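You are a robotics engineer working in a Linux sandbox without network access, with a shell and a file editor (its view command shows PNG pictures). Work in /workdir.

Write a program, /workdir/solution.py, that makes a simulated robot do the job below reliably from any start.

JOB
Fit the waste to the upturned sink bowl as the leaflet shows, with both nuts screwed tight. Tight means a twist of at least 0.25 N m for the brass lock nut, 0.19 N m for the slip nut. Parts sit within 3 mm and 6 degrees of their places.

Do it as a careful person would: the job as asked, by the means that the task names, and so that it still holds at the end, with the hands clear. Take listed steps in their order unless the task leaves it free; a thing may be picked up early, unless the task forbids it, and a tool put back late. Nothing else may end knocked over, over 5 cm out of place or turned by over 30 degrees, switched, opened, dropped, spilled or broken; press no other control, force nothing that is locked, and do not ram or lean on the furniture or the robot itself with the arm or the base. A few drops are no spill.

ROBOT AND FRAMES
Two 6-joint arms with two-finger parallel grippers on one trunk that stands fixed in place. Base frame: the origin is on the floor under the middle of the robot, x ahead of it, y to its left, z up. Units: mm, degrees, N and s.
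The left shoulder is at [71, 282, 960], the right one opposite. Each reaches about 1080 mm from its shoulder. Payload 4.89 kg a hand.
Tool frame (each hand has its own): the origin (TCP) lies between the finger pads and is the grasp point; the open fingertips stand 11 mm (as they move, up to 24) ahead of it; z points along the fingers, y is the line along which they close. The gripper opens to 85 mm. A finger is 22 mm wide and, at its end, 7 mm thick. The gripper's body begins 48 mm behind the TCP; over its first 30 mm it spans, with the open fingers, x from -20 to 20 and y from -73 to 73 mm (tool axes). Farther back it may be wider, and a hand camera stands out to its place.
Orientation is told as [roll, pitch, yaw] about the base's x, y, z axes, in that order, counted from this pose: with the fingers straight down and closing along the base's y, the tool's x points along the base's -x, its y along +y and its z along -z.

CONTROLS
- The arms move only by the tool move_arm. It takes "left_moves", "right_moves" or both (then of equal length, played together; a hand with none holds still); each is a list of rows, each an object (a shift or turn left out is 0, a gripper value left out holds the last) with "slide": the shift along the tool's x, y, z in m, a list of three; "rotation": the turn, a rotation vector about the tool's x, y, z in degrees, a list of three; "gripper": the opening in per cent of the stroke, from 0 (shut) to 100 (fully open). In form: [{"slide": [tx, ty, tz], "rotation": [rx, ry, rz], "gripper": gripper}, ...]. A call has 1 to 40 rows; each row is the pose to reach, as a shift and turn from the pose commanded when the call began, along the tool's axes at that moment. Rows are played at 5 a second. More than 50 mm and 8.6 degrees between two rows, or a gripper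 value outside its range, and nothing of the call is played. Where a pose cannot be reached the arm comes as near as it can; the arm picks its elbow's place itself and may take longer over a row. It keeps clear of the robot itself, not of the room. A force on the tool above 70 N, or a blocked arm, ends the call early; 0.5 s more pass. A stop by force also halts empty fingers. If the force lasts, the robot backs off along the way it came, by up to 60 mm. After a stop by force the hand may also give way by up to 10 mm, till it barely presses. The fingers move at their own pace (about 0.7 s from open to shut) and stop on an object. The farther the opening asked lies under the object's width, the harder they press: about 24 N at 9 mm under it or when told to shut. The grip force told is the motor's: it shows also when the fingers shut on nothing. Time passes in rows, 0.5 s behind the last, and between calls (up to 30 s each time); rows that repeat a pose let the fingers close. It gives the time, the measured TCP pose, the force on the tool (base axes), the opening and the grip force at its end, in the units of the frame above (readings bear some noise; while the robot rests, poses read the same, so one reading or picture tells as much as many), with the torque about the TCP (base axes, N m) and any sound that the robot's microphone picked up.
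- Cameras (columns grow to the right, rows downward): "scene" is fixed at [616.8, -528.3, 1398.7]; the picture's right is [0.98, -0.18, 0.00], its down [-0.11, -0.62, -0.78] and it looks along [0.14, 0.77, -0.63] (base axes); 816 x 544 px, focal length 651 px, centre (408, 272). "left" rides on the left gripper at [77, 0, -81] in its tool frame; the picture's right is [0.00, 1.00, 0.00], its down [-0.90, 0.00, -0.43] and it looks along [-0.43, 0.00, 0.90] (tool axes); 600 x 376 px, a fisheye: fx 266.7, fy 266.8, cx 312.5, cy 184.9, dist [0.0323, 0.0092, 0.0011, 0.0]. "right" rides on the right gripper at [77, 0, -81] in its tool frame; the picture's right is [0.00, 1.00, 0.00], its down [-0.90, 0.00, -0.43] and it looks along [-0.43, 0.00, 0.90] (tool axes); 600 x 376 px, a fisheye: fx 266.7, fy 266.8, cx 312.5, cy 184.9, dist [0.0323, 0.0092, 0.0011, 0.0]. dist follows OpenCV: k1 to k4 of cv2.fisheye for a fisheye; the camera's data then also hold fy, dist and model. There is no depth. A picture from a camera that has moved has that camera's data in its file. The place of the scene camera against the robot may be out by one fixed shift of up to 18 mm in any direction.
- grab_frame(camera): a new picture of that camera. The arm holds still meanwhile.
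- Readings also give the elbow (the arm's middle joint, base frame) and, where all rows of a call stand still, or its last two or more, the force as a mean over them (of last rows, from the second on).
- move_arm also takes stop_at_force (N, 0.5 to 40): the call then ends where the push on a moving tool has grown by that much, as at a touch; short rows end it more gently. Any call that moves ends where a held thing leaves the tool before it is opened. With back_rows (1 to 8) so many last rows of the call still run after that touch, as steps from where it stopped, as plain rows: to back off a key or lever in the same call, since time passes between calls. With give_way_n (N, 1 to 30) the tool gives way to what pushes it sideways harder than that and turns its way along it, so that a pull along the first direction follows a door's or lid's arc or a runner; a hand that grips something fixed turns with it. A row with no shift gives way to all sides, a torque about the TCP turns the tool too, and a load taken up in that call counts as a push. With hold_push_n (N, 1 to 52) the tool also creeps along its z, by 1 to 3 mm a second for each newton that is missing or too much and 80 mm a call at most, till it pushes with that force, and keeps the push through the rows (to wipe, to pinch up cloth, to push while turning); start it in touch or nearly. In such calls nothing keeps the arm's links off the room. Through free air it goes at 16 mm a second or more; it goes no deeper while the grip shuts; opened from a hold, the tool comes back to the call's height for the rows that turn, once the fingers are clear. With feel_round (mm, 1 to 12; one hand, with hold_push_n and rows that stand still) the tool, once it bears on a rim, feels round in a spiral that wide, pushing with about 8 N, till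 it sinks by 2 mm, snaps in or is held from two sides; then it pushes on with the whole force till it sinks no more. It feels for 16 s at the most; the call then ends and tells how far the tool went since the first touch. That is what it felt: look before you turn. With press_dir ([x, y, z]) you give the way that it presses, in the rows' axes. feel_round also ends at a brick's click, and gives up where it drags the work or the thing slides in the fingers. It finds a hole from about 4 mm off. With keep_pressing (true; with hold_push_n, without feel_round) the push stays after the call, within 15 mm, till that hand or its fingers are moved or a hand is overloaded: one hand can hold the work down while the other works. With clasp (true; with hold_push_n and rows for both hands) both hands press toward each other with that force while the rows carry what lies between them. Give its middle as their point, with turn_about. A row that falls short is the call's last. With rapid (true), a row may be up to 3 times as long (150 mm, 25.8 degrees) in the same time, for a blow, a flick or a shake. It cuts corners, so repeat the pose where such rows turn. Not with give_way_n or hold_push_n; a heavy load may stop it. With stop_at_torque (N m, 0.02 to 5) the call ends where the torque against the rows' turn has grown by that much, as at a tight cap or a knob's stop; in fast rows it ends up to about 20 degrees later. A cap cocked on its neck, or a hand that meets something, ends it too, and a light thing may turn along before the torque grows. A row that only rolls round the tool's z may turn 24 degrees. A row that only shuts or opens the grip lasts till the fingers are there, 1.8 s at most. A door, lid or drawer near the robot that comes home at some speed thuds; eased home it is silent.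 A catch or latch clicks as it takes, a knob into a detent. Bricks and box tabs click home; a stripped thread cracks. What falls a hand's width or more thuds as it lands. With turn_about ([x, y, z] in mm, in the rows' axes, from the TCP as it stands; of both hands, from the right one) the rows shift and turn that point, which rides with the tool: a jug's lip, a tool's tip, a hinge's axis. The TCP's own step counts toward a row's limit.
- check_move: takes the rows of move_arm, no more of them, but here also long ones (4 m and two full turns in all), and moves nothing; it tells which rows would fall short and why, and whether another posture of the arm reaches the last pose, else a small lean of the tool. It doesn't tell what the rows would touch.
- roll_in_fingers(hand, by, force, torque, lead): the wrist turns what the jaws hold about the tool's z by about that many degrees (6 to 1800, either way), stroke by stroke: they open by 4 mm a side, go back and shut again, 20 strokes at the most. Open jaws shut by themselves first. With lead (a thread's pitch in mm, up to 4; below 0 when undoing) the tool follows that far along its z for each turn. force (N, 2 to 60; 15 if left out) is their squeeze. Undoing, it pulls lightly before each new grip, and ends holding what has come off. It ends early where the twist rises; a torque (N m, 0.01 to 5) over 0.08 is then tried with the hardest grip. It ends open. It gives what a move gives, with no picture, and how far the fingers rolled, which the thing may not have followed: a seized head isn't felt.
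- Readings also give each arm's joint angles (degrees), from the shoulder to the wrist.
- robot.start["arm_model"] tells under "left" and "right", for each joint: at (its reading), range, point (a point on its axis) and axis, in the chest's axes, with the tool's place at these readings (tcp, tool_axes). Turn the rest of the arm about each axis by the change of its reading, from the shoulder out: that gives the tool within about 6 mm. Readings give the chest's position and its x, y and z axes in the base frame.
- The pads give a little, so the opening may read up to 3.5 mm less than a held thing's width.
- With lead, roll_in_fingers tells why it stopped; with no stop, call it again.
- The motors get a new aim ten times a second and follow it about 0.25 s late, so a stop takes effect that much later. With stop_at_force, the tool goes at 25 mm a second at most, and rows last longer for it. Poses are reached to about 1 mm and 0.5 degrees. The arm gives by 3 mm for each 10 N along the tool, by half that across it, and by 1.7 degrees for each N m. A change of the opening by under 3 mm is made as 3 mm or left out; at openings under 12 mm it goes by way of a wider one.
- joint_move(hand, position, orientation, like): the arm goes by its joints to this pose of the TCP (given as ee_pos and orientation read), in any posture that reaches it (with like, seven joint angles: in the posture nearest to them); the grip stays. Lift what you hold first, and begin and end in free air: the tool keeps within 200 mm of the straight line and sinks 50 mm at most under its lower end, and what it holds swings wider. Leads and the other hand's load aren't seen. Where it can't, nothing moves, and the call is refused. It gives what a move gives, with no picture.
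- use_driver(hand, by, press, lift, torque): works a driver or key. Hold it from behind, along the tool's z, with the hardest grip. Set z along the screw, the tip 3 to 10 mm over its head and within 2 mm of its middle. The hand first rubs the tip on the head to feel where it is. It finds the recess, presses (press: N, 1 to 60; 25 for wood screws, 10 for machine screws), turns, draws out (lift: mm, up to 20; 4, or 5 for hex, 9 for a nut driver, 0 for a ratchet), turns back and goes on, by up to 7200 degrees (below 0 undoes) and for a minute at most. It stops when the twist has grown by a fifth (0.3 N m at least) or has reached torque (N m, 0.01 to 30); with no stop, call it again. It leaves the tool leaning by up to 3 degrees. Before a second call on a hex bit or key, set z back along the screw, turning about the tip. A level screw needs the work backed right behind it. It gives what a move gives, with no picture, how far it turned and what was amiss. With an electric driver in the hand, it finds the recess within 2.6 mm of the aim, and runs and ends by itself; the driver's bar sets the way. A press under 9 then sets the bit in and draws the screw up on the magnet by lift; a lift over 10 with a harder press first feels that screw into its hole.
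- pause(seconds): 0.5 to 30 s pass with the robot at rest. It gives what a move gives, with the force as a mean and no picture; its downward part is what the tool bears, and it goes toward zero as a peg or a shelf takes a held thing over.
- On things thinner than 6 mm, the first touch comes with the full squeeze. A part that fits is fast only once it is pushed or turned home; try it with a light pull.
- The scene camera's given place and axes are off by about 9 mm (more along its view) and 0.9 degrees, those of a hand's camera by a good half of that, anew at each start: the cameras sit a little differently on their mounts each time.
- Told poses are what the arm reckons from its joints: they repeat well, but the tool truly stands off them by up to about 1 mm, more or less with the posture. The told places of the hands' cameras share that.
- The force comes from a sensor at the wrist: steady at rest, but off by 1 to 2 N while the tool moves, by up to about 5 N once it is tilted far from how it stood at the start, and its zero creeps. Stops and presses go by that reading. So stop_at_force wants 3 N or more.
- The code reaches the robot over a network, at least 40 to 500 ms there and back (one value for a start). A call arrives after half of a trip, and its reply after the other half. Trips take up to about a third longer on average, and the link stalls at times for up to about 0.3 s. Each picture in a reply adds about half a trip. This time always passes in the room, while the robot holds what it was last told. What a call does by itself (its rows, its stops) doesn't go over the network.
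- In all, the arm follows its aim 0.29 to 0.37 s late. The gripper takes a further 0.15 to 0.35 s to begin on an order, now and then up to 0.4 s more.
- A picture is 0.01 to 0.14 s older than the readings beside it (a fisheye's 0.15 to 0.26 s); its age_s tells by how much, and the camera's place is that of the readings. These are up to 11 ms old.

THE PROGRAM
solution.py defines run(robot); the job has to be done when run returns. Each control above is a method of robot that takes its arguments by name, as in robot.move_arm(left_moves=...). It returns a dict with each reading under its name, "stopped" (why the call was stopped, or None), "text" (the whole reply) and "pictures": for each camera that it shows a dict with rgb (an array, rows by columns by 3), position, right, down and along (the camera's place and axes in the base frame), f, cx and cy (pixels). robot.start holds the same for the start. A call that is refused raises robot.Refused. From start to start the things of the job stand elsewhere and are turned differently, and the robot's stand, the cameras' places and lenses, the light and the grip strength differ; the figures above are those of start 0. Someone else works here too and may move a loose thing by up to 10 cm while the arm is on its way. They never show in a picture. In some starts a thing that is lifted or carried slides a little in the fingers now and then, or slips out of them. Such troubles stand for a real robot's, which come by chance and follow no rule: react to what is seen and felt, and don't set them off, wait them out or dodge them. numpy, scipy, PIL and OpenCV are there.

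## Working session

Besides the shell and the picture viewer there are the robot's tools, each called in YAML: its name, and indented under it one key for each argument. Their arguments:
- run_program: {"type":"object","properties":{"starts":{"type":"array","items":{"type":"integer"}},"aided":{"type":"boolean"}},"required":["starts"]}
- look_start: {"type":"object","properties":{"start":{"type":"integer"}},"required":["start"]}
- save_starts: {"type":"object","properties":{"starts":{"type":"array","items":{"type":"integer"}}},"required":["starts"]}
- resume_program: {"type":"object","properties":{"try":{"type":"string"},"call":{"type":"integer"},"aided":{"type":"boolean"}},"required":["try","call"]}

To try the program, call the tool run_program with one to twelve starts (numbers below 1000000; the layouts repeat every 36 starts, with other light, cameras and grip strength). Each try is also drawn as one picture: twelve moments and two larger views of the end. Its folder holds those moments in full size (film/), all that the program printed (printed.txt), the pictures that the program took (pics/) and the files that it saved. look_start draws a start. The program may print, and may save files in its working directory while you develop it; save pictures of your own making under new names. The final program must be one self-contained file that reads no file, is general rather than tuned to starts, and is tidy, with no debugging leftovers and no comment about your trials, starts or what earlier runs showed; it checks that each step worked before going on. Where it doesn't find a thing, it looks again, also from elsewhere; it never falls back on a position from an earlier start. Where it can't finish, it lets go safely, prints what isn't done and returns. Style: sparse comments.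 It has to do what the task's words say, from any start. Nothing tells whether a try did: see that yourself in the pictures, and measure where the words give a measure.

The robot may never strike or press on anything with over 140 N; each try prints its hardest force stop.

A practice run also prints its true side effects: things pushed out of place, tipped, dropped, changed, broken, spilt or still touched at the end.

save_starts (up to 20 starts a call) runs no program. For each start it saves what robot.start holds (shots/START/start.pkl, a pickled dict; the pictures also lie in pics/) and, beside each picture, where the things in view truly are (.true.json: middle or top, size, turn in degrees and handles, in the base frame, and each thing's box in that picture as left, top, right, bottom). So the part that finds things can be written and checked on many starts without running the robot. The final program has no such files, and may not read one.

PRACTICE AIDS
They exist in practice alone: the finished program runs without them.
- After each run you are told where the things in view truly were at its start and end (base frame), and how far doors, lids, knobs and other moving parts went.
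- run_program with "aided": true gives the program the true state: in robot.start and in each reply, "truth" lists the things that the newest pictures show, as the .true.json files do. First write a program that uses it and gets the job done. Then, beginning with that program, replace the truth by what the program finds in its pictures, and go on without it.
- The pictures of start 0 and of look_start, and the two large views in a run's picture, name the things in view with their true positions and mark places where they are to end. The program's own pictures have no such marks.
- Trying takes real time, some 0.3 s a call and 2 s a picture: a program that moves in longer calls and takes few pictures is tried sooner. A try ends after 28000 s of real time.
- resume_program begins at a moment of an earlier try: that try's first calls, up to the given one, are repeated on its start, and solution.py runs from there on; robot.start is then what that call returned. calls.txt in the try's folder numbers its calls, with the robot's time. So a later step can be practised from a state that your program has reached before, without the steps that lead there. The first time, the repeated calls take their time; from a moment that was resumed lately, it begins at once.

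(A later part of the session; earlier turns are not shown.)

View /workdir/v/m_scene_0.jpg

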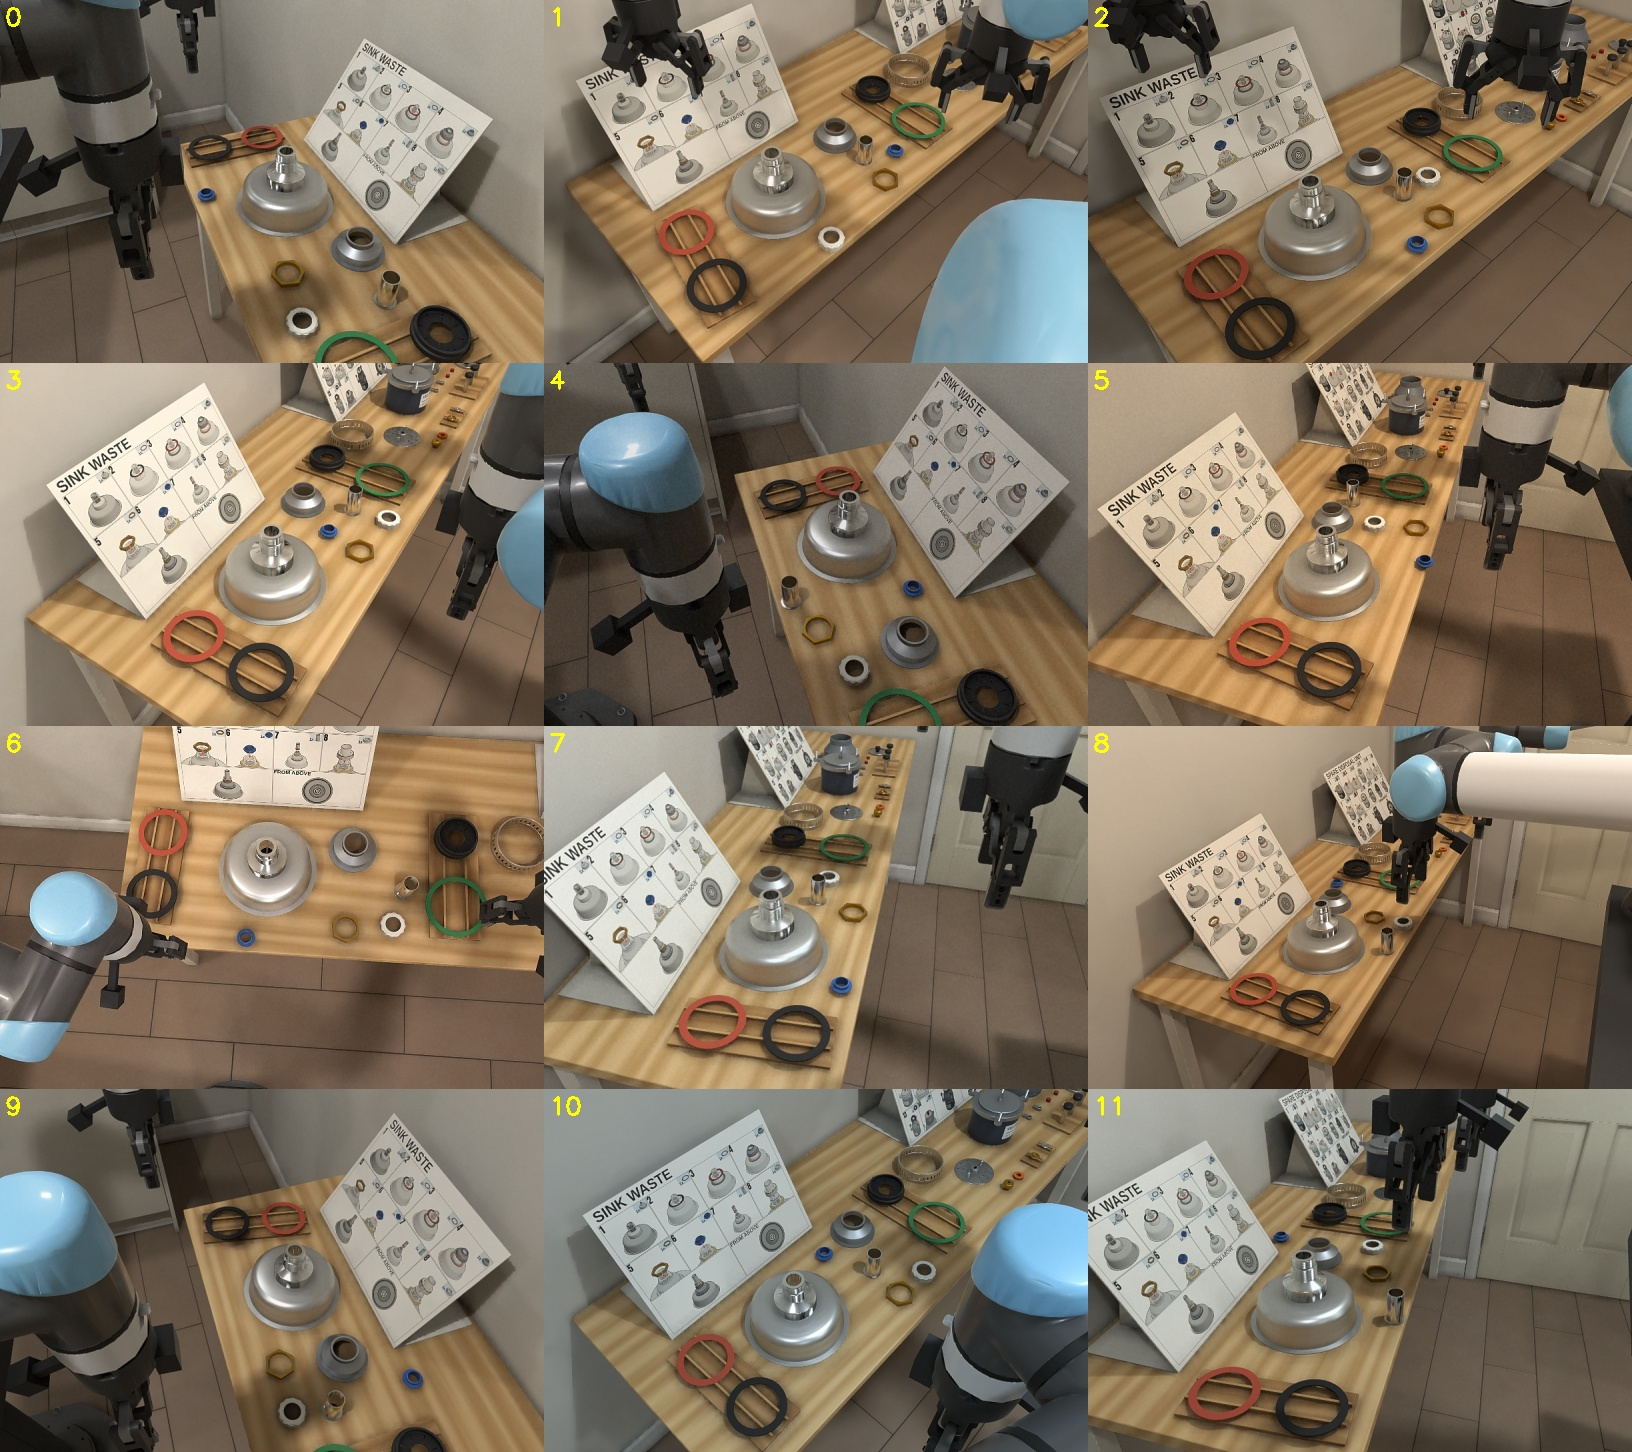

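View /workdir/v/m_left_1.jpg

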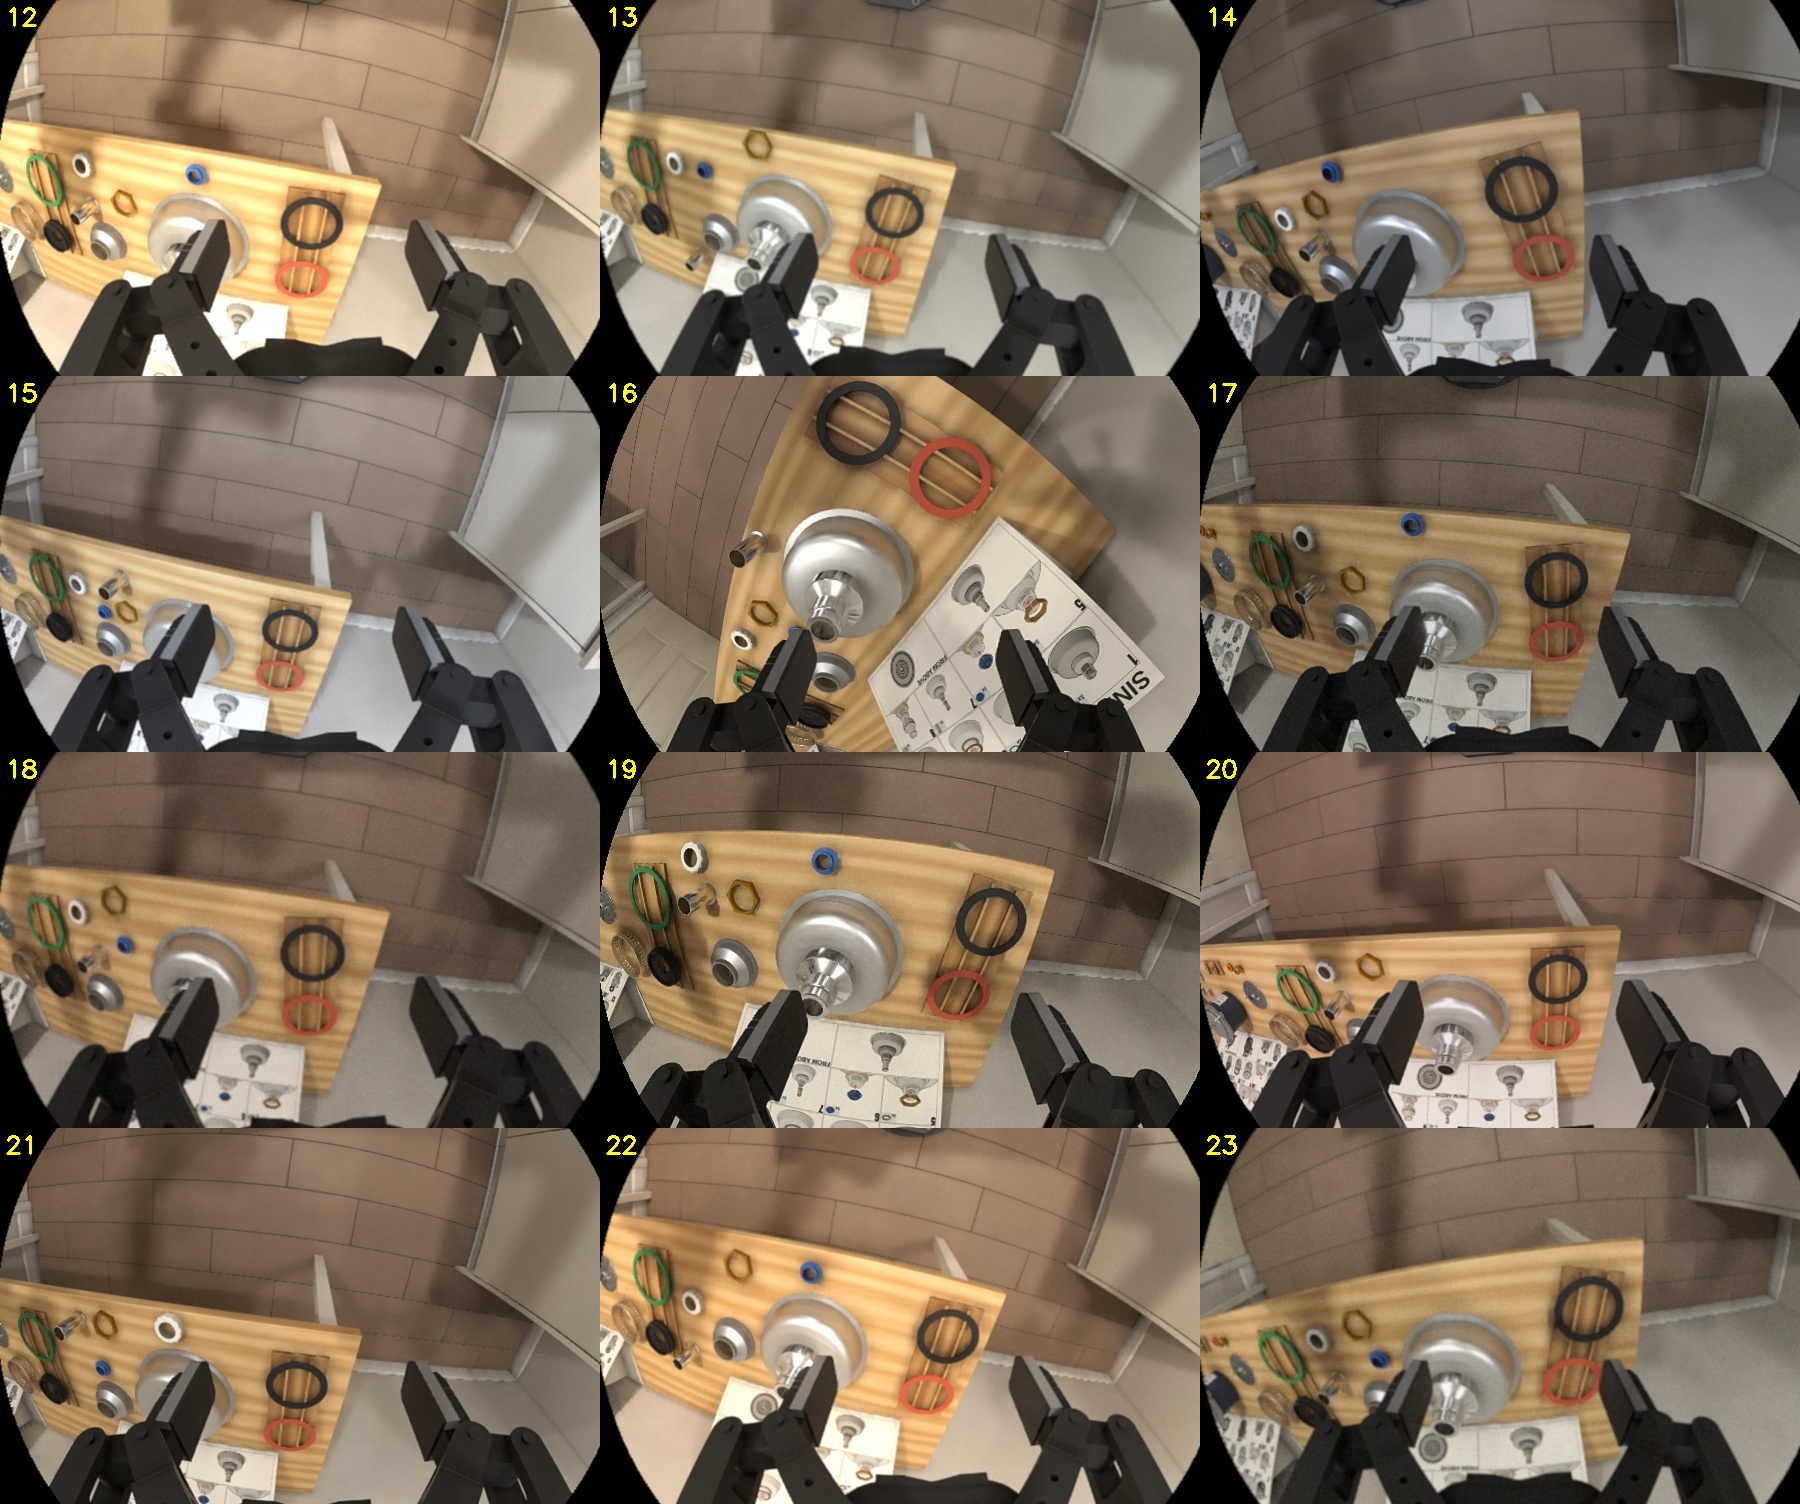

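```bash
cd /workdir; cat > /tmp/a.py <<'E'
import pickle, json, glob, numpy as np
from scipy.spatial.transform import Rotation as Ro
np.set_printoptions(precision=0,suppress=True,linewidth=200)
for i in range(36):
    T={}
    for f in glob.glob(f'shots/{i}/pics/*.true.json'):
        for t in json.load(open(f))['things']: T[t['name']]=t
    s=pickle.load(open(f'shots/{i}/start.pkl','rb'))
    b=T.get('upturned sink bowl')
    p=s['pictures']['left']
    cam=np.array(p['position'])-s['left_ee_pos']
    ex=f"cam {cam} al {p['along'][0]:.2f} f{p['f']:.0f} {p['rgb'].shape[:2]} {p.get('model')} sc {s['pictures']['scene']['rgb'].shape[:2]} {s['pictures']['scene'].get('model')}"
    if b is None: print(i,'nobowl',ex); continue
    a=np.radians(b['yaw']+90); R=np.array([[np.cos(a),np.sin(a)],[-np.sin(a),np.cos(a)]])
    print(i,np.array(b['centre'][:2]),b['yaw']+90,' '.join(n[:4]+str((R@(np.array(T[n]['centre'][:2])-b['centre'][:2])).astype(int)) for n in ['rubber seal','fibre ring','pressure cup','brass lock nut','flanged washer','tail pipe','slip nut'] if n in T),ex)
E
python3 /tmp/a.py
```

```text
0 [782. 210.] 13.0 rubb[-98 253] fibr[ 45 250] pres[  74 -192] bras[ -82 -193] flan[-159   83] tail[  55 -313] slip[-106 -301] cam [-78.  -0.  83.] al 0.43 f267 (376, 600) fisheye sc (544, 816) None
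1 [647.  69.] 59.0 rubb[-94 224] fibr[ 47 197] pres[  44 -229] bras[-134 -213] flan[ -92 -296] tail[ -55 -226] slip[-165   -8] cam [-78.   0.  83.] al 0.43 f267 (376, 600) fisheye sc (544, 816) None
2 [640.  60.] 53.0 rubb[-102  200] fibr[ 40 193] pres[  68 -216] bras[-138 -209] flan[-157 -119] tail[ -41 -207] slip[ -45 -283] cam [-78.  -1.  83.] al 0.43 f267 (376, 600) fisheye sc (544, 816) None
3 [887. -55.] -6.0 rubb[-100  190] fibr[ 43 194] pres[  70 -249] bras[-116 -170] flan[ -32 -186] tail[ -43 -287] slip[-130 -293] cam [-78.  -0.  83.] al 0.43 f267 (376, 600) fisheye sc (544, 816) None
4 nobowl cam [-78.  -0.  83.] al 0.43 f267 (376, 600) fisheye sc (544, 816) None
5 [813.  -8.] -7.0 rubb[-84 214] fibr[ 58 197] pres[  74 -215] bras[-135 -247] flan[-183 -122] tail[  53 -312] slip[ -33 -226] cam [-78.  -0.  83.] al 0.43 f267 (376, 600) fisheye sc (544, 816) None
6 [789.  -6.] 5.0 rubb[-76 248] fibr[ 67 240] pres[  56 -190] bras[-127 -178] flan[-161   36] tail[ -34 -305] slip[-113 -279] cam [-78.  -0.  83.] al 0.43 f267 (376, 600) fisheye sc (544, 816) None
7 nobowl cam [-78.   0.  83.] al 0.43 f267 (376, 600) fisheye sc (544, 816) None
8 nobowl cam [-78.  -0.  83.] al 0.43 f267 (376, 600) fisheye sc (544, 816) None
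9 [778.  93.] 5.0 rubb[-94 228] fibr[ 47 202] pres[  43 -192] bras[ -86 -170] flan[ 158 -280] tail[ -19 -289] slip[ -95 -271] cam [-78.   0.  83.] al 0.43 f267 (376, 600) fisheye sc (544, 816) None
10 nobowl cam [-78.   0.  83.] al 0.43 f267 (376, 600) fisheye sc (544, 816) None
11 [753. 105.] 9.0 rubb[-97 227] fibr[ 46 237] pres[  53 -221] bras[ -96 -188] flan[ 176 -278] tail[-168  -42] slip[ -58 -296] cam [-78.  -0.  83.] al 0.43 f267 (376, 600) fisheye sc (544, 816) None
12 [ 810. -203.] -11.0 rubb[-99 218] fibr[ 43 224] pres[  71 -243] bras[ -52 -170] flan[-153    1] tail[ -25 -267] slip[-125 -268] cam [-78.  -0.  83.] al 0.43 f267 (376, 600) fisheye sc (544, 816) None
13 nobowl cam [-78.   0.  83.] al 0.43 f267 (376, 600) fisheye sc (544, 816) None
14 [826. 229.] 8.0 rubb[-84 224] fibr[ 57 247] pres[  75 -214] bras[-102 -175] flan[-163  -98] tail[ -26 -206] slip[ -84 -282] cam [-78.  -0.  83.] al 0.43 f267 (376, 600) fisheye sc (544, 816) None
15 nobowl cam [-78.  -0.  83.] al 0.43 f267 (376, 600) fisheye sc (544, 816) None
16 [659.  54.] 58.0 rubb[-90 214] fibr[ 54 215] pres[  68 -235] bras[-106 -169] flan[ -26 -170] tail[-159  -29] slip[-132 -267] cam [-78.  -0.  83.] al 0.43 f267 (376, 600) fisheye sc (544, 816) None
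17 [770.  -5.] -6.0 rubb[-95 202] fibr[ 46 230] pres[  75 -214] bras[ -43 -190] flan[-170  -50] tail[ -22 -288] slip[-128 -290] cam [-78.  -0.  83.] al 0.43 f267 (376, 600) fisheye sc (544, 816) None
18 [ 774. -137.] -9.0 rubb[-96 205] fibr[ 46 222] pres[ 100 -271] bras[-141 -188] flan[ -49 -171] tail[ -14 -255] slip[-110 -289] cam [-78.  -0.  83.] al 0.43 f267 (376, 600) fisheye sc (544, 816) None
19 [760. -25.] -7.0 rubb[-91 234] fibr[ 51 213] pres[  57 -217] bras[ -82 -171] flan[-152  -22] tail[ -81 -254] slip[-149 -273] cam [-78.   0.  83.] al 0.43 f267 (376, 600) fisheye sc (544, 816) None
20 nobowl cam [-78.  -0.  83.] al 0.43 f267 (376, 600) fisheye sc (544, 816) None
21 nobowl cam [-78.  -0.  83.] al 0.43 f267 (376, 600) fisheye sc (544, 816) None
22 [ 755. -199.] -14.0 rubb[-91 244] fibr[ 52 244] pres[  41 -186] bras[-131 -163] flan[-150  -12] tail[ 110 -319] slip[ -29 -288] cam [-78.   0.  83.] al 0.43 f267 (376, 600) fisheye sc (544, 816) None
23 [820.  60.] 8.0 rubb[-90 228] fibr[ 51 197] pres[  68 -183] bras[-111 -170] flan[ -39 -149] tail[   7 -280] slip[ -96 -273] cam [-78.  -0.  83.] al 0.43 f267 (376, 600) fisheye sc (544, 816) None
24 [788. -25.] -6.0 rubb[-90 212] fibr[ 53 211] pres[ 162 -288] bras[ -90 -174] flan[-153  -11] tail[ -44 -270] slip[-125 -257] cam [-78.  -0.  83.] al 0.43 f267 (376, 600) fisheye sc (544, 816) None
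25 nobowl cam [-78.  -0.  83.] al 0.43 f267 (376, 600) fisheye sc (544, 816) None
26 [775. 175.] 14.0 rubb[-80 251] fibr[ 63 240] pres[  74 -227] bras[ -97 -179] flan[ -26 -169] tail[ -59 -257] slip[-136 -270] cam [-78.   0.  83.] al 0.43 f267 (376, 600) fisheye sc (544, 816) None
27 [867. 103.] 1.0 rubb[-86 202] fibr[ 57 193] pres[  72 -240] bras[ -49 -249] flan[-151   68] tail[ -37 -150] slip[-147 -191] cam [-78.   0.  83.] al 0.43 f267 (376, 600) fisheye sc (544, 816) None
28 [801. -21.] 1.0 rubb[-75 235] fibr[ 67 227] pres[  71 -260] bras[ -50 -187] flan[-160  -32] tail[-132 -152] slip[-157 -267] cam [-78.  -0.  83.] al 0.43 f267 (376, 600) fisheye sc (544, 816) None
29 [788. 168.] 14.0 rubb[-104  191] fibr[ 39 187] pres[  58 -254] bras[-150 -166] flan[ -54 -225] tail[-159  -24] slip[ -99 -303] cam [-78.  -0.  83.] al 0.43 f267 (376, 600) fisheye sc (544, 816) None
30 [772. -89.] -2.0 rubb[-74 185] fibr[ 69 197] pres[  40 -192] bras[-143 -160] flan[ 134 -277] tail[ -56 -241] slip[-136 -281] cam [-78.   0.  83.] al 0.43 f267 (376, 600) fisheye sc (544, 816) None
31 nobowl cam [-78.  -0.  83.] al 0.43 f267 (376, 600) fisheye sc (544, 816) None
32 [660.  28.] 56.0 rubb[-73 220] fibr[ 71 219] pres[  71 -220] bras[-149 -256] flan[-158  -34] tail[-148 -164] slip[ -42 -213] cam [-78.  -0.  83.] al 0.43 f267 (376, 600) fisheye sc (544, 816) None
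33 [888. 125.] 7.0 rubb[-82 200] fibr[ 58 234] pres[  77 -242] bras[-115 -177] flan[ -38 -205] tail[ -67 -283] slip[-142 -280] cam [-78.   0.  83.] al 0.43 f267 (376, 600) fisheye sc (544, 816) None
34 [864.  85.] 0.0 rubb[-87 240] fibr[ 56 252] pres[  84 -243] bras[ -30 -241] flan[-132 -162] tail[ -46 -153] slip[-128 -259] cam [-78.   0.  83.] al 0.43 f267 (376, 600) fisheye sc (544, 816) None
35 [812. 178.] 7.0 rubb[-82 219] fibr[ 57 192] pres[  67 -225] bras[-121 -192] flan[ -36 -184] tail[-151  -75] slip[-110 -288] cam [-78.  -0.  83.] al 0.43 f267 (376, 600) fisheye sc (544, 816) None
```

look_start:
  start: 2

```text
clock: 0.0
left_ee_pos: [595.7, 235.8, 1109.3]
left_orientation: [0.0, 0.0, 0.2]
left_wrist_force: [0.0, 0.0, 0.0]
left_ft_torque: [0.0, 0.0, 0.0]
left_width: 85.2
left_gripper_force: 0.1
left_joint angles: [5.3, 8.1, 0.0, 86.3, 94.3, 90.0, 5.5]
left_elbow: [119.0, 407.1, 1380.9]
right_ee_pos: [559.0, -231.9, 1103.6]
right_orientation: [0.0, 0.0, 0.0]
right_wrist_force: [0.0, 0.0, 0.0]
right_ft_torque: [0.0, 0.0, 0.0]
right_width: 85.2
right_gripper_force: 0.1
right_joint angles: [6.1, 3.5, 0.0, 92.1, 95.6, 90.0, 6.1]
right_elbow: [85.1, -410.1, 1383.8]
chest position: [-0.0, -0.2, 959.8]
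chest axes: [[1.0, -0.0003, 0.0], [0.0003, 1.0, 0.0], [0.0, 0.0, 1.0]]
pictures: runs/003_start2/pics/000_scene.png, runs/003_start2/pics/000_right.png, runs/003_start2/pics/000_left.png
```

View /workdir/runs/003_start2/pics/000_scene.png

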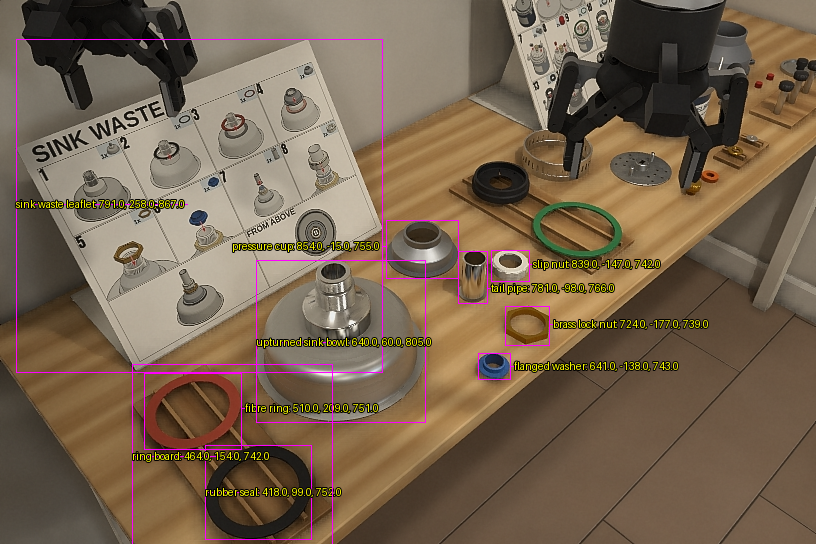

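```bash
cd /workdir; cat > dev/x_base.py <<'E'
import numpy as np, cv2, pickle
from scipy.spatial.transform import Rotation as Rot
R0=np.diag([-1.,1,-1])
def Rof(o): return Rot.from_euler('xyz',o,degrees=True).as_matrix()@R0
def Oof(R): return Rot.from_matrix(R@R0).as_euler('xyz',degrees=True)
class X:
    def __init__(s,robot):
        s.robot=robot; s.r=robot.start; s.log=[]
    def pose(s,h): return np.array(s.r[h+'_ee_pos']),Rof(s.r[h+'_orientation'])
    def rows(s,h,p,R,step=40,rs=8,g=None):
        p0,Ra=s.pose(h)
        d=Ra.T@(np.array(p)-p0); rv=Rot.from_matrix(Ra.T@R).as_rotvec(degrees=True)
        n=int(max(1,np.ceil(np.linalg.norm(d)/step),np.ceil(np.linalg.norm(rv)/rs)))
        rows=[dict(slide=list(map(float,d*k/n/1000)),rotation=list(map(float,rv*k/n))) for k in range(1,n+1)]
        if g is not None:
            for r in rows: r['gripper']=g
        return rows
    def go(s,h,p,R=None,step=40,rs=8,g=None,hold=0,**kw):
        if R is None: R=s.pose(h)[1]
        rows=s.rows(h,p,R,step,rs,g); rows+= [rows[-1]]*hold
        s.r=s.robot.move_arm(**{h+'_moves':rows},**kw)
        s.show(h,'go %s'%np.round(p,1))
        return s.r
    def show(s,h,t):
        r=s.r
        print(t,'t',r['clock'],r[h+'_ee_pos'],r[h+'_orientation'],'F',r[h+'_wrist_force'],'T',r[h+'_ft_torque'],'w',r[h+'_width'],r[h+'_gripper_force'],'J',r[h+'_joint angles'],r['stopped'],list(r['pictures']))
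    def snap(s,c):
        r=s.robot.grab_frame(camera=c); s.log.append(r); return r
    def save(s): pickle.dump(s.log,open('log.pkl','wb'))
def campose(cam,target,up=(0,0,1)):
    z=np.array(target,float)-cam; z/=np.linalg.norm(z)
    x=np.cross(np.array(up,float),z); x/=np.linalg.norm(x)
    y=np.cross(z,x)
    C=np.array([x,y,z]).T
    M=np.array([[0,1,0],[-.9026,0,-.4305],[-.4305,0,.9026]]).T
    R=Rot.from_matrix(C@M.T).as_matrix()
    return np.array(cam)-R@np.array([77,0,-82.]),R
E
cat dev/x_base.py > solution.py; cat >> solution.py <<'E'
def run(robot):
    x=X(robot)
    print([a for a in dir(robot) if not a.startswith('_')])
    T={t['name']:t for t in robot.start['truth']}
    b=np.array(T['upturned sink bowl']['centre']); b[2]=T['upturned sink bowl']['foot_top_z'][0]
    a=T['upturned sink bowl']['yaw']+90
    A=Rot.from_euler('z',a,degrees=True).as_matrix()
    W=lambda *v: b+A@np.array(v,float)
    r=x.go('left',W(50,0,330),Rof([0,0,a]))
    print(r['text']); print(r.keys())
    r=x.snap('left'); print(r['text']); print(r.keys())
    for yy,xx,zz in ((150,190,260),(50,190,260),(-50,190,260),(-150,190,260),(-150,135,185),(-50,135,185),(50,135,185),(150,135,185)):
        x.go('left',W(xx,yy,zz),Rof([0,-25,a]),hold=1); x.snap('left')
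    x.go('left',W(0,0,240),Rof([0,0,a]),hold=1); x.snap('left')
    x.go('left',W(0,0,175),Rof([0,0,a]),hold=1); x.snap('left')
    x.go('left',W(70,0,175),Rof([0,0,a]),hold=1); x.snap('left')
    x.go('left',W(-70,0,175),Rof([0,0,a]),hold=1); x.snap('left')
    x.go('left',W(-70,0,135),Rof([0,-45,a]),hold=1); x.snap('left')
    x.go('left',W(-70,0,240),Rof([0,0,a]),hold=1)
    for n in ('fibre ring','rubber seal','flanged washer'):
        c=np.array(T[n]['centre'])
        x.go('left',c+[0,0,200],Rof([0,0,a]))
        x.go('left',c+[0,0,45],Rof([0,0,a]),hold=1); x.snap('left')
        if n!='fibre ring':
            x.go('left',c+[-30,0,45],Rof([0,-35,a]),hold=1); x.snap('left')
        x.go('left',c+[0,0,200],Rof([0,0,a]))
    x.go('left',[500,400,1050],Rof([0,0,a]))
    for n in ('slip nut','brass lock nut','tail pipe','pressure cup'):
        c=np.array(T[n]['centre']); c[2]=T[n]['foot_top_z'][1]
        x.go('right',c+[0,0,200],Rof([0,0,a]))
        x.go('right',c+[0,0,30],Rof([0,0,a]),hold=1); x.snap('right')
        x.go('right',c+[-30,0,40],Rof([0,-35,a]),hold=1); x.snap('right')
        x.go('right',c+[0,0,200],Rof([0,0,a]))
    x.save()
E
```

```text
(no output)
```

run_program:
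  starts: [6]
  aided: true

```text
start 6: the program ran to its end; ended at 85 s after 70 calls; force stops 0; side effects: none; picture: runs/004_start6/film.png
truly, at the start (base frame, mm): rubber seal middle [691.0, 235.0, 756.0], turned -88.0 degrees; fibre ring middle [835.0, 239.0, 755.0], turned -88.0 degrees; pressure cup middle [862.0, -191.0, 760.0], turned -94.0 degrees; flanged washer middle [625.0, 16.0, 748.0], turned 177.0 degrees; tail pipe middle [781.0, -313.0, 771.0], turned -85.0 degrees; brass lock nut middle [678.0, -195.0, 743.0], turned -17.0 degrees; slip nut middle [700.0, -294.0, 747.0], turned -105.0 degrees; chamber gasket middle [759.0, -425.0, 756.0], turned -85.0 degrees; gasket board middle [833.0, -419.0, 746.0], turned -85.0 degrees; splash guard middle [913.0, -412.0, 765.0], turned -85.0 degrees; ring board middle [763.0, 237.0, 746.0], turned -88.0 degrees; knurled hub nut middle [719.0, -665.0, 749.0], turned -85.0 degrees; upturned sink bowl middle [789.0, -6.0, 809.0], turned -85.0 degrees; grind ring middle [922.0, -557.0, 755.0], turned -85.0 degrees; steel turntable middle [815.0, -657.0, 748.0], turned -85.0 degrees
truly, at the end (base frame, mm): rubber seal middle [691.0, 235.0, 756.0], turned -88.0 degrees; fibre ring middle [835.0, 239.0, 755.0], turned -88.0 degrees; pressure cup middle [862.0, -191.0, 760.0], turned -94.0 degrees; flanged washer middle [625.0, 16.0, 748.0], turned 177.0 degrees; tail pipe middle [781.0, -313.0, 771.0], turned -85.0 degrees; brass lock nut middle [678.0, -195.0, 743.0], turned -17.0 degrees; slip nut middle [746.0, -238.0, 747.0], turned -104.0 degrees; upturned sink bowl middle [789.0, -6.0, 809.0], turned -85.0 degrees; sink waste leaflet middle [1037.0, 14.0, 871.0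], turned -85.0 degrees; splash guard middle [913.0, -412.0, 765.0], turned -85.0 degrees; gasket board middle [833.0, -419.0, 746.0], turned -85.0 degrees; chamber gasket middle [759.0, -425.0, 756.0], turned -85.0 degrees; grind ring middle [922.0, -557.0, 755.0], turned -85.0 degrees; ring board middle [763.0, 237.0, 746.0], turned -88.0 degrees
] w 85.1 0.1 J [-0.8, 37.1, 0.0, 97.0, 134.1, 90.0, -5.7] None []
go [ 670. -294.  795.] t 57.9 [669.9, -294.0, 795.5] [-0.3, -34.9, 5.2] F [0.7, -0.9, 0.9] T [0.08, 0.12, 0.08] w 85.1 0.1 J [-2.4, 35.8, 0.0, 123.9, 194.4, 85.9, -6.3] None []
go [ 700. -294.  955.] t 59.9 [700.1, -294.7, 955.1] [0.1, -0.2, 5.1] F [-0.1, -0.5, -0.6] T [0.08, -0.01, -0.02] w 85.1 0.0 J [-0.8, 24.4, 0.0, 88.1, 112.7, 89.8, -6.0] None []
go [ 678. -195.  948.] t 61.3 [678.1, -194.5, 948.1] [0.0, 0.4, 5.1] F [-0.1, 0.2, -0.1] T [-0.02, 0.01, 0.01] w 85.1 0.0 J [8.3, 25.7, 0.0, 87.1, 112.4, 90.0, 3.2] None []
go [ 678. -195.  778.] t 63.2 [678.3, -195.2, 778.0] [0.1, 0.1, 5.1] F [0.2, 0.1, 0.6] T [-0.02, 0.03, 0.0] w 85.1 0.0 J [8.2, 38.3, 0.0, 96.0, 134.2, 89.9, 3.1] None []
go [ 648. -195.  788.] t 65.4 [647.9, -194.3, 787.5] [0.0, -35.3, 5.0] F [0.4, -1.0, 1.5] T [0.08, 0.13, 0.09] w 85.1 0.1 J [9.8, 37.9, 0.0, 121.9, 194.9, 92.8, 4.0] None []
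go [ 678. -195.  948.] t 67.4 [678.5, -195.4, 948.1] [-0.2, 0.0, 5.0] F [0.0, 0.2, -0.7] T [-0.02, 0.0, 0.0] w 85.1 0.1 J [8.3, 25.6, 0.0, 87.4, 113.0, 90.2, 3.2] None []
go [ 781. -313. 1003.] t 69.2 [780.6, -313.3, 1002.5] [0.0, 0.1, 5.0] F [-0.1, 0.1, 0.0] T [-0.02, 0.01, 0.01] w 85.1 0.0 J [-2.2, 33.0, 0.0, 67.6, 100.4, 90.1, -7.2] None []
go [ 781. -313.  833.] t 71.1 [781.6, -312.5, 832.9] [0.0, 0.2, 5.0] F [0.0, -0.1, 0.2] T [0.01, 0.0, 0.02] w 85.1 0.1 J [-2.1, 41.6, 0.0, 79.5, 121.0, 90.0, -7.1] None []
go [ 751. -313.  843.] t 73.3 [750.1, -312.9, 843.2] [0.2, -35.3, 4.9] F [1.0, -0.8, 1.0] T [0.07, 0.17, 0.08] w 85.1 0.1 J [-4.2, 34.8, 0.0, 111.4, 181.1, 84.6, -7.4] None []
go [ 781. -313. 1003.] t 75.3 [781.5, -312.6, 1003.4] [0.0, 0.0, 4.9] F [0.1, 0.3, -0.8] T [-0.04, 0.03, -0.01] w 85.1 0.1 J [-2.1, 33.0, 0.0, 67.5, 100.5, 90.0, -7.0] None []
go [ 862. -191.  981.] t 77.8 [861.9, -192.4, 980.1] [0.0, 0.0, 4.9] F [-0.4, 0.0, 0.2] T [-0.01, -0.03, -0.01] w 85.1 0.0 J [6.6, 51.1, 0.0, 39.6, 90.7, 90.0, 1.7] None []
go [ 862. -191.  811.] t 80.7 [861.9, -189.8, 811.2] [0.0, 0.0, 4.9] F [0.3, -0.2, 0.0] T [0.03, 0.06, -0.01] w 85.1 0.0 J [6.8, 57.0, 0.0, 53.6, 110.6, 90.0, 1.9] None []
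go [ 832. -191.  821.] t 82.9 [832.0, -191.3, 820.9] [0.0, -34.9, 5.0] F [0.9, -0.6, 1.1] T [0.04, 0.15, 0.06] w 85.1 0.1 J [7.3, 46.8, 0.0, 90.7, 172.4, 91.3, 1.9] None []
go [ 862. -191.  981.] t 84.8 [861.8, -190.8, 981.2] [-0.1, 0.0, 5.0] F [-0.1, 0.2, -0.8] T [-0.02, 0.02, -0.02] w 85.1 0.1 J [6.7, 51.2, 0.0, 39.2, 90.4, 90.1, 1.7] None []
```

```bash
cd /workdir; ls runs/004_start6 runs/004_start6/*/ | head -90; head -60 runs/004_start6/printed.txt | cut -c1-400; head -12 runs/004_start6/calls.txt | cut -c1-200
```

```text
runs/004_start6:
calls.txt
film
film.png
log.pkl
pics
printed.txt
solution.py

runs/004_start6/film/:
00_0s.png
01_5s.png
02_16s.png
03_21s.png
04_28s.png
05_39s.png
06_45s.png
07_58s.png
08_63s.png
09_69s.png
10_81s.png
11_85s.png

runs/004_start6/pics/:
000_left.json
000_left.png
000_right.json
000_right.png
000_scene.json
000_scene.png
002_left.json
002_left.png
004_left.json
004_left.png
007_left.json
007_left.png
009_left.json
009_left.png
011_left.json
011_left.png
014_left.json
014_left.png
016_left.json
016_left.png
018_left.json
018_left.png
021_left.json
021_left.png
023_left.json
023_left.png
025_left.json
025_left.png
028_left.json
028_left.png
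030_left.json
030_left.png
032_left.json
032_left.png
037_left.json
037_left.png
042_left.json
042_left.png
045_left.json
045_left.png
050_left.json
050_left.png
052_left.json
052_left.png
058_right.json
058_right.png
061_right.json
061_right.png
066_right.json
066_right.png
068_right.json
068_right.png
073_right.json
073_right.png
075_right.json
075_right.png
081_right.json
081_right.png
083_right.json
083_right.png
['Refused', 'start']
go [ 838.8   -1.6 1068. ] t 2.6 [808.3, 13.3, 1063.8] [-0.1, -0.4, 4.5] F [-0.2, 0.3, -0.2] T [-0.04, -0.02, 0.01] w 85.1 0.1 J [19.5, 62.2, 0.0, 5.9, 68.5, 90.1, 24.0] None []
clock: 2.6
left_ee_pos: [808.3, 13.3, 1063.8]
left_orientation: [-0.1, -0.4, 4.5]
left_wrist_force: [-0.2, 0.3, -0.2]
left_ft_torque: [-0.04, -0.02, 0.01]
left_width: 85.1
left_gripper_force: 0.1
left_joint angles: [19.5, 62.2, 0.0, 5.9, 68.5, 90.1, 24.0]
left_elbow: [412.1, 288.1, 1158.0]
left hand out of reach, approached as far as the arm can: row 9 (row 9: joint 3 at its end (1 is at the shoulder); short by 34.0 mm and 1.0 degrees)
right_ee_pos: [664.0, -426.0, 1033.8]
right_orientation: [0.0, 0.0, 0.0]
right_wrist_force: [-0.4, 0.2, -0.1]
right_ft_torque: [-0.02, -0.06, 0.0]
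right_width: 85.1
right_gripper_force: 0.1
right_joint angles: [-13.4, 14.8, 0.0, 89.2, 104.0, 90.0, -13.4]
right_elbow: [167.0, -437.9, 1371.0]
left joints allow a turn about the tool's z of: [190.0, -150.0]
chest position: [-0.2, 0.2, 959.9]
chest axes: [[1.0, -0.0001, 0.0001], [0.0001, 1.0, 0.0], [-0.0001, 0.0, 1.0]]
dict_keys(['stopped', 'text', 'clock', 'left_ee_pos', 'left_orientation', 'left_wrist_force', 'left_ft_torque', 'left_width', 'left_gripper_force', 'left_joint angles', 'left_elbow', 'left hand out of reach, approached as far as the arm can', 'right_ee_pos', 'right_orientation', 'right_wrist_force', 'right_ft_torque', 'right_width', 'right_gripper_force', 'right_joint angles', 'right_elbow', "left
taken
dict_keys(['stopped', 'text', 'taken', 'truth', 'pictures'])
go [965.2 160.  998. ] t 5.0 [965.3, 160.0, 997.2] [-0.3, -24.8, 4.8] F [0.2, 0.4, -2.2] T [-0.05, -0.1, 0.0] w 85.1 0.1 J [9.3, 56.4, 0.0, 36.4, 117.0, 95.6, 12.9] None []
go [973.9  60.4 998. ] t 6.9 [972.4, 61.5, 996.8] [0.2, -25.2, 5.1] F [0.3, 0.7, -2.1] T [-0.06, -0.09, -0.01] w 85.1 0.0 J [15.8, 74.1, 0.0, 1.2, 99.0, 99.0, 19.0] None []
go [982.6 -39.3 998. ] t 8.1 [972.4, 61.6, 996.7] [0.2, -25.2, 5.1] F [0.6, 0.6, -2.1] T [-0.06, -0.05, 0.0] w 85.1 0.0 J [15.8, 74.1, 0.0, 1.2, 99.0, 99.0, 19.1] None []
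go [ 991.4 -138.9  998. ] t 9.2 [971.5, 57.5, 996.6] [0.2, -25.4, 5.0] F [0.7, 0.8, -2.0] T [-0.08, -0.03, -0.02] w 85.1 0.0 J [16.1, 74.2, 0.0, 1.2, 99.2, 99.0, 19.2] None []
go [ 936.6 -143.7  923. ] t 10.4 [968.4, 45.7, 991.9] [0.0, -25.6, 5.0] F [0.8, 0.4, -1.7] T [-0.05, -0.01, 0.0] w 85.1 0.1 J [16.8, 74.6, 0.0, 1.1, 99.7, 99.3, 19.9] None []
go [927.8 -44.  923. ] t 12.3 [927.9, -44.5, 923.3] [0.0, -24.9, 5.1] F [0.6, 0.3, -2.0] T [-0.05, -0.03, 0.02] w 85.1 0.0 J [23.2, 73.4, 0.0, 13.2, 108.8, 101.5, 26.0] None []
go [919.1  55.6 923. ] t 14.1 [918.9, 55.8, 922.7] [-0.1, -25.0, 5.1] F [0.4, 0.2, -1.6] T [-0.02, -0.06, 0.01] w 85.1 0.1 J [17.1, 57.6, 0.0, 44.9, 125.9, 99.1, 20.3] None []
go [910.4 155.2 923. ] t 15.8 [910.9, 155.1, 923.0] [0.0, -25.0, 5.1] F [0.5, 0.2, -1.9] T [0.0, -0.05, 0.0] w 85.1 0.0 J [10.4, 50.1, 0.0, 59.5, 133.8, 96.4, 14.1] None []
go [789.  -6. 978.] t 18.2 [787.9, -6.0, 977.6] [0.3, 0.1, 5.1] F [0.0, 0.4, -0.2] T [-0.05, -0.01, 0.01] w 85.1 0.1 J [21.3, 53.6, 0.0, 35.3, 88.7, 90.2, 26.3] None []
go [789.  -6. 913.] t 19.7 [790.0, -5.4, 913.4] [-0.3, 0.1, 4.6] F [0.5, -0.1, 0.4] T [0.02, 0.07, 0.02] w 85.1 0.1 J [21.0, 54.3, 0.0, 43.4, 97.7, 89.7, 25.7] None []
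go [8.587e+02 1.000e-01 9.130e+02] t 21.3 [858.5, 0.2, 913.0] [-0.2, -0.4, 5.1] F [-0.2, -0.3, 0.0] T [0.03, -0.05, 0.02] w 85.1 0.1 J [19.2, 71.1, 0.0, 10.5, 82.2, 90.0, 24.3] None []
go [719.3 -12.1 913. ] t 23.3 [719.1, -12.8, 913.4] [0.2, 0.2, 5.1] F [0.2, 0.1, -0.3] T [0.01, 0.01, -0.01] w 85.1 0.1 J [23.5, 44.9, 0.0, 60.6, 105.3, 90.1, 28.7] None []
go [719.3 -12.1 873. ] t 25.7 [718.9, -11.7, 872.9] [0.2, -45.1, 4.8] F [0.9, 0.8, -3.5] T [-0.04, -0.26, -0.03] w 85.1 0.0 J [30.8, 44.6, 0.0, 91.4, 175.1, 114.5, 26.9] None []
go [719.3 -12.1 978. ] t 28.0 [719.8, -12.6, 978.1] [-0.2, 0.0, 5.1] F [-0.1, 0.3, 0.2] T [-0.06, -0.02, -0.02] w 85.1 0.0 J [23.4, 42.7, 0.0, 55.0, 97.8, 89.8, 28.5] None []
go [835. 239. 955.] t 30.2 [835.3, 239.5, 955.7] [0.0, 0.1, 5.0] F [-0.4, -0.2, 0.1] T [0.02, -0.06, -0.02] w 85.1 0.0 J [3.4, 44.7, 0.0, 54.8, 99.3, 90.0, 8.5] None []
go [835. 239. 800.] t 32.0 [835.1, 239.1, 799.3] [0.1, 0.1, 5.1] F [0.3, 0.7, 0.4] T [-0.1, 0.04, 0.02] w 85.1 0.1 J [3.5, 52.3, 0.0, 64.8, 117.0, 90.1, 8.5] None []
go [835. 239. 955.] t 33.8 [834.6, 239.0, 955.3] [0.1, -0.2, 5.1] F [-0.7, 0.3, -0.4] T [-0.04, -0.1, -0.02] w 85.1 0.1 J [3.5, 44.3, 0.0, 55.5, 100.1, 90.1, 8.5] None []
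go [691. 235. 956.] t 35.3 [690.8, 235.9, 955.8] [-0.1, 0.0, 4.6] F [0.5, 0.6, -0.3] T [-0.08, 0.07, 0.01] w 85.1 0.1 J [4.5, 25.1, 0.0, 87.0, 112.1, 89.9, 9.1] None []
go [691. 235. 801.] t 37.1 [691.3, 234.2, 800.8] [-0.1, 0.0, 5.1] F [0.2, 0.2, 0.2] T [-0.03, 0.02, 0.01] w 85.1 0.0 J [4.6, 36.2, 0.0, 95.4, 131.5, 89.9, 9.7] None []
go [661. 235. 801.] t 39.3 [660.5, 235.1, 801.3] [-0.2, -35.0, 5.0] F [1.2, 0.7, -2.9] T [-0.04, -0.11, -0.03] w 85.1 0.1 J [7.5, 35.9, 0.0, 121.3, 191.6, 96.9, 10.3] None []
go [691. 235. 956.] t 41.2 [691.6, 234.6, 955.9] [0.2, 0.0, 5.1] F [0.3, 0.1, -0.7] T [-0.03, 0.03, -0.01] w 85.1 0.1 J [4.7, 25.2, 0.0, 86.7, 111.9, 90.2, 9.8] None []
go [625.  16. 948.] t 43.2 [624.9, 15.8, 947.3] [0.1, 0.0, 5.1] F [0.4, -0.1, -0.3] T [0.0, 0.06, 0.01] w 85.1 0.1 J [24.5, 30.3, 0.0, 80.2, 110.4, 90.1, 29.6] None []
go [625.  16. 793.] t 45.0 [625.0, 16.2, 793.6] [0.0, 0.0, 5.1] F [-0.5, 0.2, 0.2] T [-0.04, -0.08, 0.02] w 85.1 0.0 J [24.4, 40.6, 0.0, 88.4, 129.1, 90.0, 29.6] None []
go [595.  16. 793.] t 47.2 [595.0, 15.6, 793.3] [0.1, -35.2, 4.8] F [1.1, 0.5, -2.9] T [-0.04, -0.11, 0.01] w 85.1 0.1 J [32.9, 40.6, 0.0, 109.6, 179.2, 110.7, 32.4] None []
go [625.  16. 948.] t 49.2 [624.9, 17.4, 947.6] [-0.2, 0.2, 4.9] F [0.3, 0.2, -0.4] T [-0.05, 0.06, 0.0] w 85.1 0.0 J [24.3, 30.2, 0.0, 80.3, 110.4, 89.7, 29.2] None []
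go [ 500  400 1050] t 52.2 [500.0, 399.3, 1049.8] [-0.3, 0.1, 5.0] F [0.3, -0.7, 0.1] T [0.1, 0.03, 0.02] w 85.1 0.0 J [-15.1, -8.4, 0.0, 111.4, 102.9, 89.8, -10.2] None []
go [ 700. -294.  955.] t 53.8 [700.0, -294.0, 954.8] [0.1, -0.1, 4.9] F [0.7, -0.3, -0.1] T [0.04, 0.1, 0.02] w 85.1 0.0 J [-0.8, 24.4, 0.0, 88.1, 112.6, 89.9, -5.7] None []
go [ 700. -294.  785.] t 55.8 [699.9, -294.8, 784.8] [0.0, -0.1, 4.9] F [-0.3, 0.1, 0.5] T [-0.02, -0.03, 0.0] w 85.1 0.1 J [-0.8, 37.1, 0.0, 97.0, 134.1, 90.0, -5.7] None []
go [ 670. -294.  795.] t 57.9 [669.9, -294.0, 795.5] [-0.3, -34.9, 5.2] F [0.7, -0.9, 0.9] T [0.08, 0.12, 0.08] w 85.1 0.1 J [-2.4, 35.8, 0.0, 123.9, 194.4, 85.9, -6.3] None []
go [ 700. -294.  955.] t 59.9 [700.1, -294.7, 955.1] [0.1, -0.2, 5.1] F [-0.1, -0.5, -0.6] T [0.08, -0.01, -0.02] w 85.1 0.0 J [-0.8, 24.4, 0.0, 88.1, 112.7, 89.8, -6.0] None []
go [ 678. -195.  948.] t 61.3 [678.1, -194.5, 948.1] [0.0, 0.4, 5.1] F [-0.1, 0.2, -0.1] T [-0.02, 0.01, 0.01] w 85.1 0.0 J [8.3, 25.7, 0.0, 87.1, 112.4, 90.0, 3.2] None []
go [ 678. -195.  778.] t 63.2 [678.3, -195.2, 778.0] [0.1, 0.1, 5.1] F [0.2, 0.1, 0.6] T [-0.02, 0.03, 0.0] w 85.1 0.0 J [8.2, 38.3, 0.0, 96.0, 134.2, 89.9, 3.1] None []
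go [ 648. -195.  788.] t 65.4 [647.9, -194.3, 787.5] [0.0, -35.3, 5.0] F [0.4, -1.0, 1.5] T [0.08, 0.13, 0.09] w 85.1 0.1 J [9.8, 37.9, 0.0, 121.9, 194.9, 92.8, 4.0] None []
go [ 678. -195.  948.] t 67.4 [678.5, -195.4, 948.1] [-0.2, 0.0, 5.0] F [0.0, 0.2, -0.7] T [-0.02, 0.0, 0.0] w 85.1 0.1 J [8.3, 25.6, 0.0, 87.4, 113.0, 90.2, 3.2] None []
1 2.6 s move_arm
2 2.8 s grab_frame
3 5.0 s move_arm
4 5.1 s grab_frame
5 6.9 s move_arm
6 7.0 s grab_frame
7 8.1 s move_arm
8 8.2 s grab_frame
9 9.2 s move_arm
10 9.3 s grab_frame
11 10.4 s move_arm
12 10.5 s grab_frame
```

```bash
cd /workdir; cat > dev/m.py <<'E'
import sys, cv2, numpy as np
# usage: m.py out ncols scale rot180 [crop=x0,y0,x1,y1] files...
out,nc,sc,rot=sys.argv[1],int(sys.argv[2]),float(sys.argv[3]),int(sys.argv[4])
fs=sys.argv[5:]; crop=None
if fs[0].startswith('crop='): crop=list(map(int,fs[0][5:].split(','))); fs=fs[1:]
ims=[]
for f in fs:
    im=cv2.imread(f)
    if crop: im=im[crop[1]:crop[3],crop[0]:crop[2]]
    if rot: im=im[::-1,::-1]
    im=cv2.resize(im,None,fx=sc,fy=sc,interpolation=cv2.INTER_CUBIC if sc>1 else cv2.INTER_AREA)
    if ims: im=cv2.resize(im,ims[0].shape[1::-1])
    p=f.split('/')
    cv2.putText(im,(p[1].split('start')[-1]+' ' if len(p)>2 else '')+p[-1][:-4],(4,14),0,0.5,(0,255,255),1)
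    ims.append(im)
while len(ims)%nc: ims.append(ims[0]*0)
cv2.imwrite(out,np.vstack([np.hstack(ims[r:r+nc]) for r in range(0,len(ims),nc)]))
E
P=runs/004_start6/pics; python3 dev/m.py v/a.jpg 2 1.5 1 $P/004_left.png $P/014_left.png $P/016_left.png $P/018_left.png;  python3 dev/m.py v/b.jpg 4 1.5 1 crop=170,50,450,330 $P/0{25,28,32,37,42,45,50,52}_left.png $P/0{58,61,66,68,73,75,81,83}_right.png
```

```text
(no output)
```

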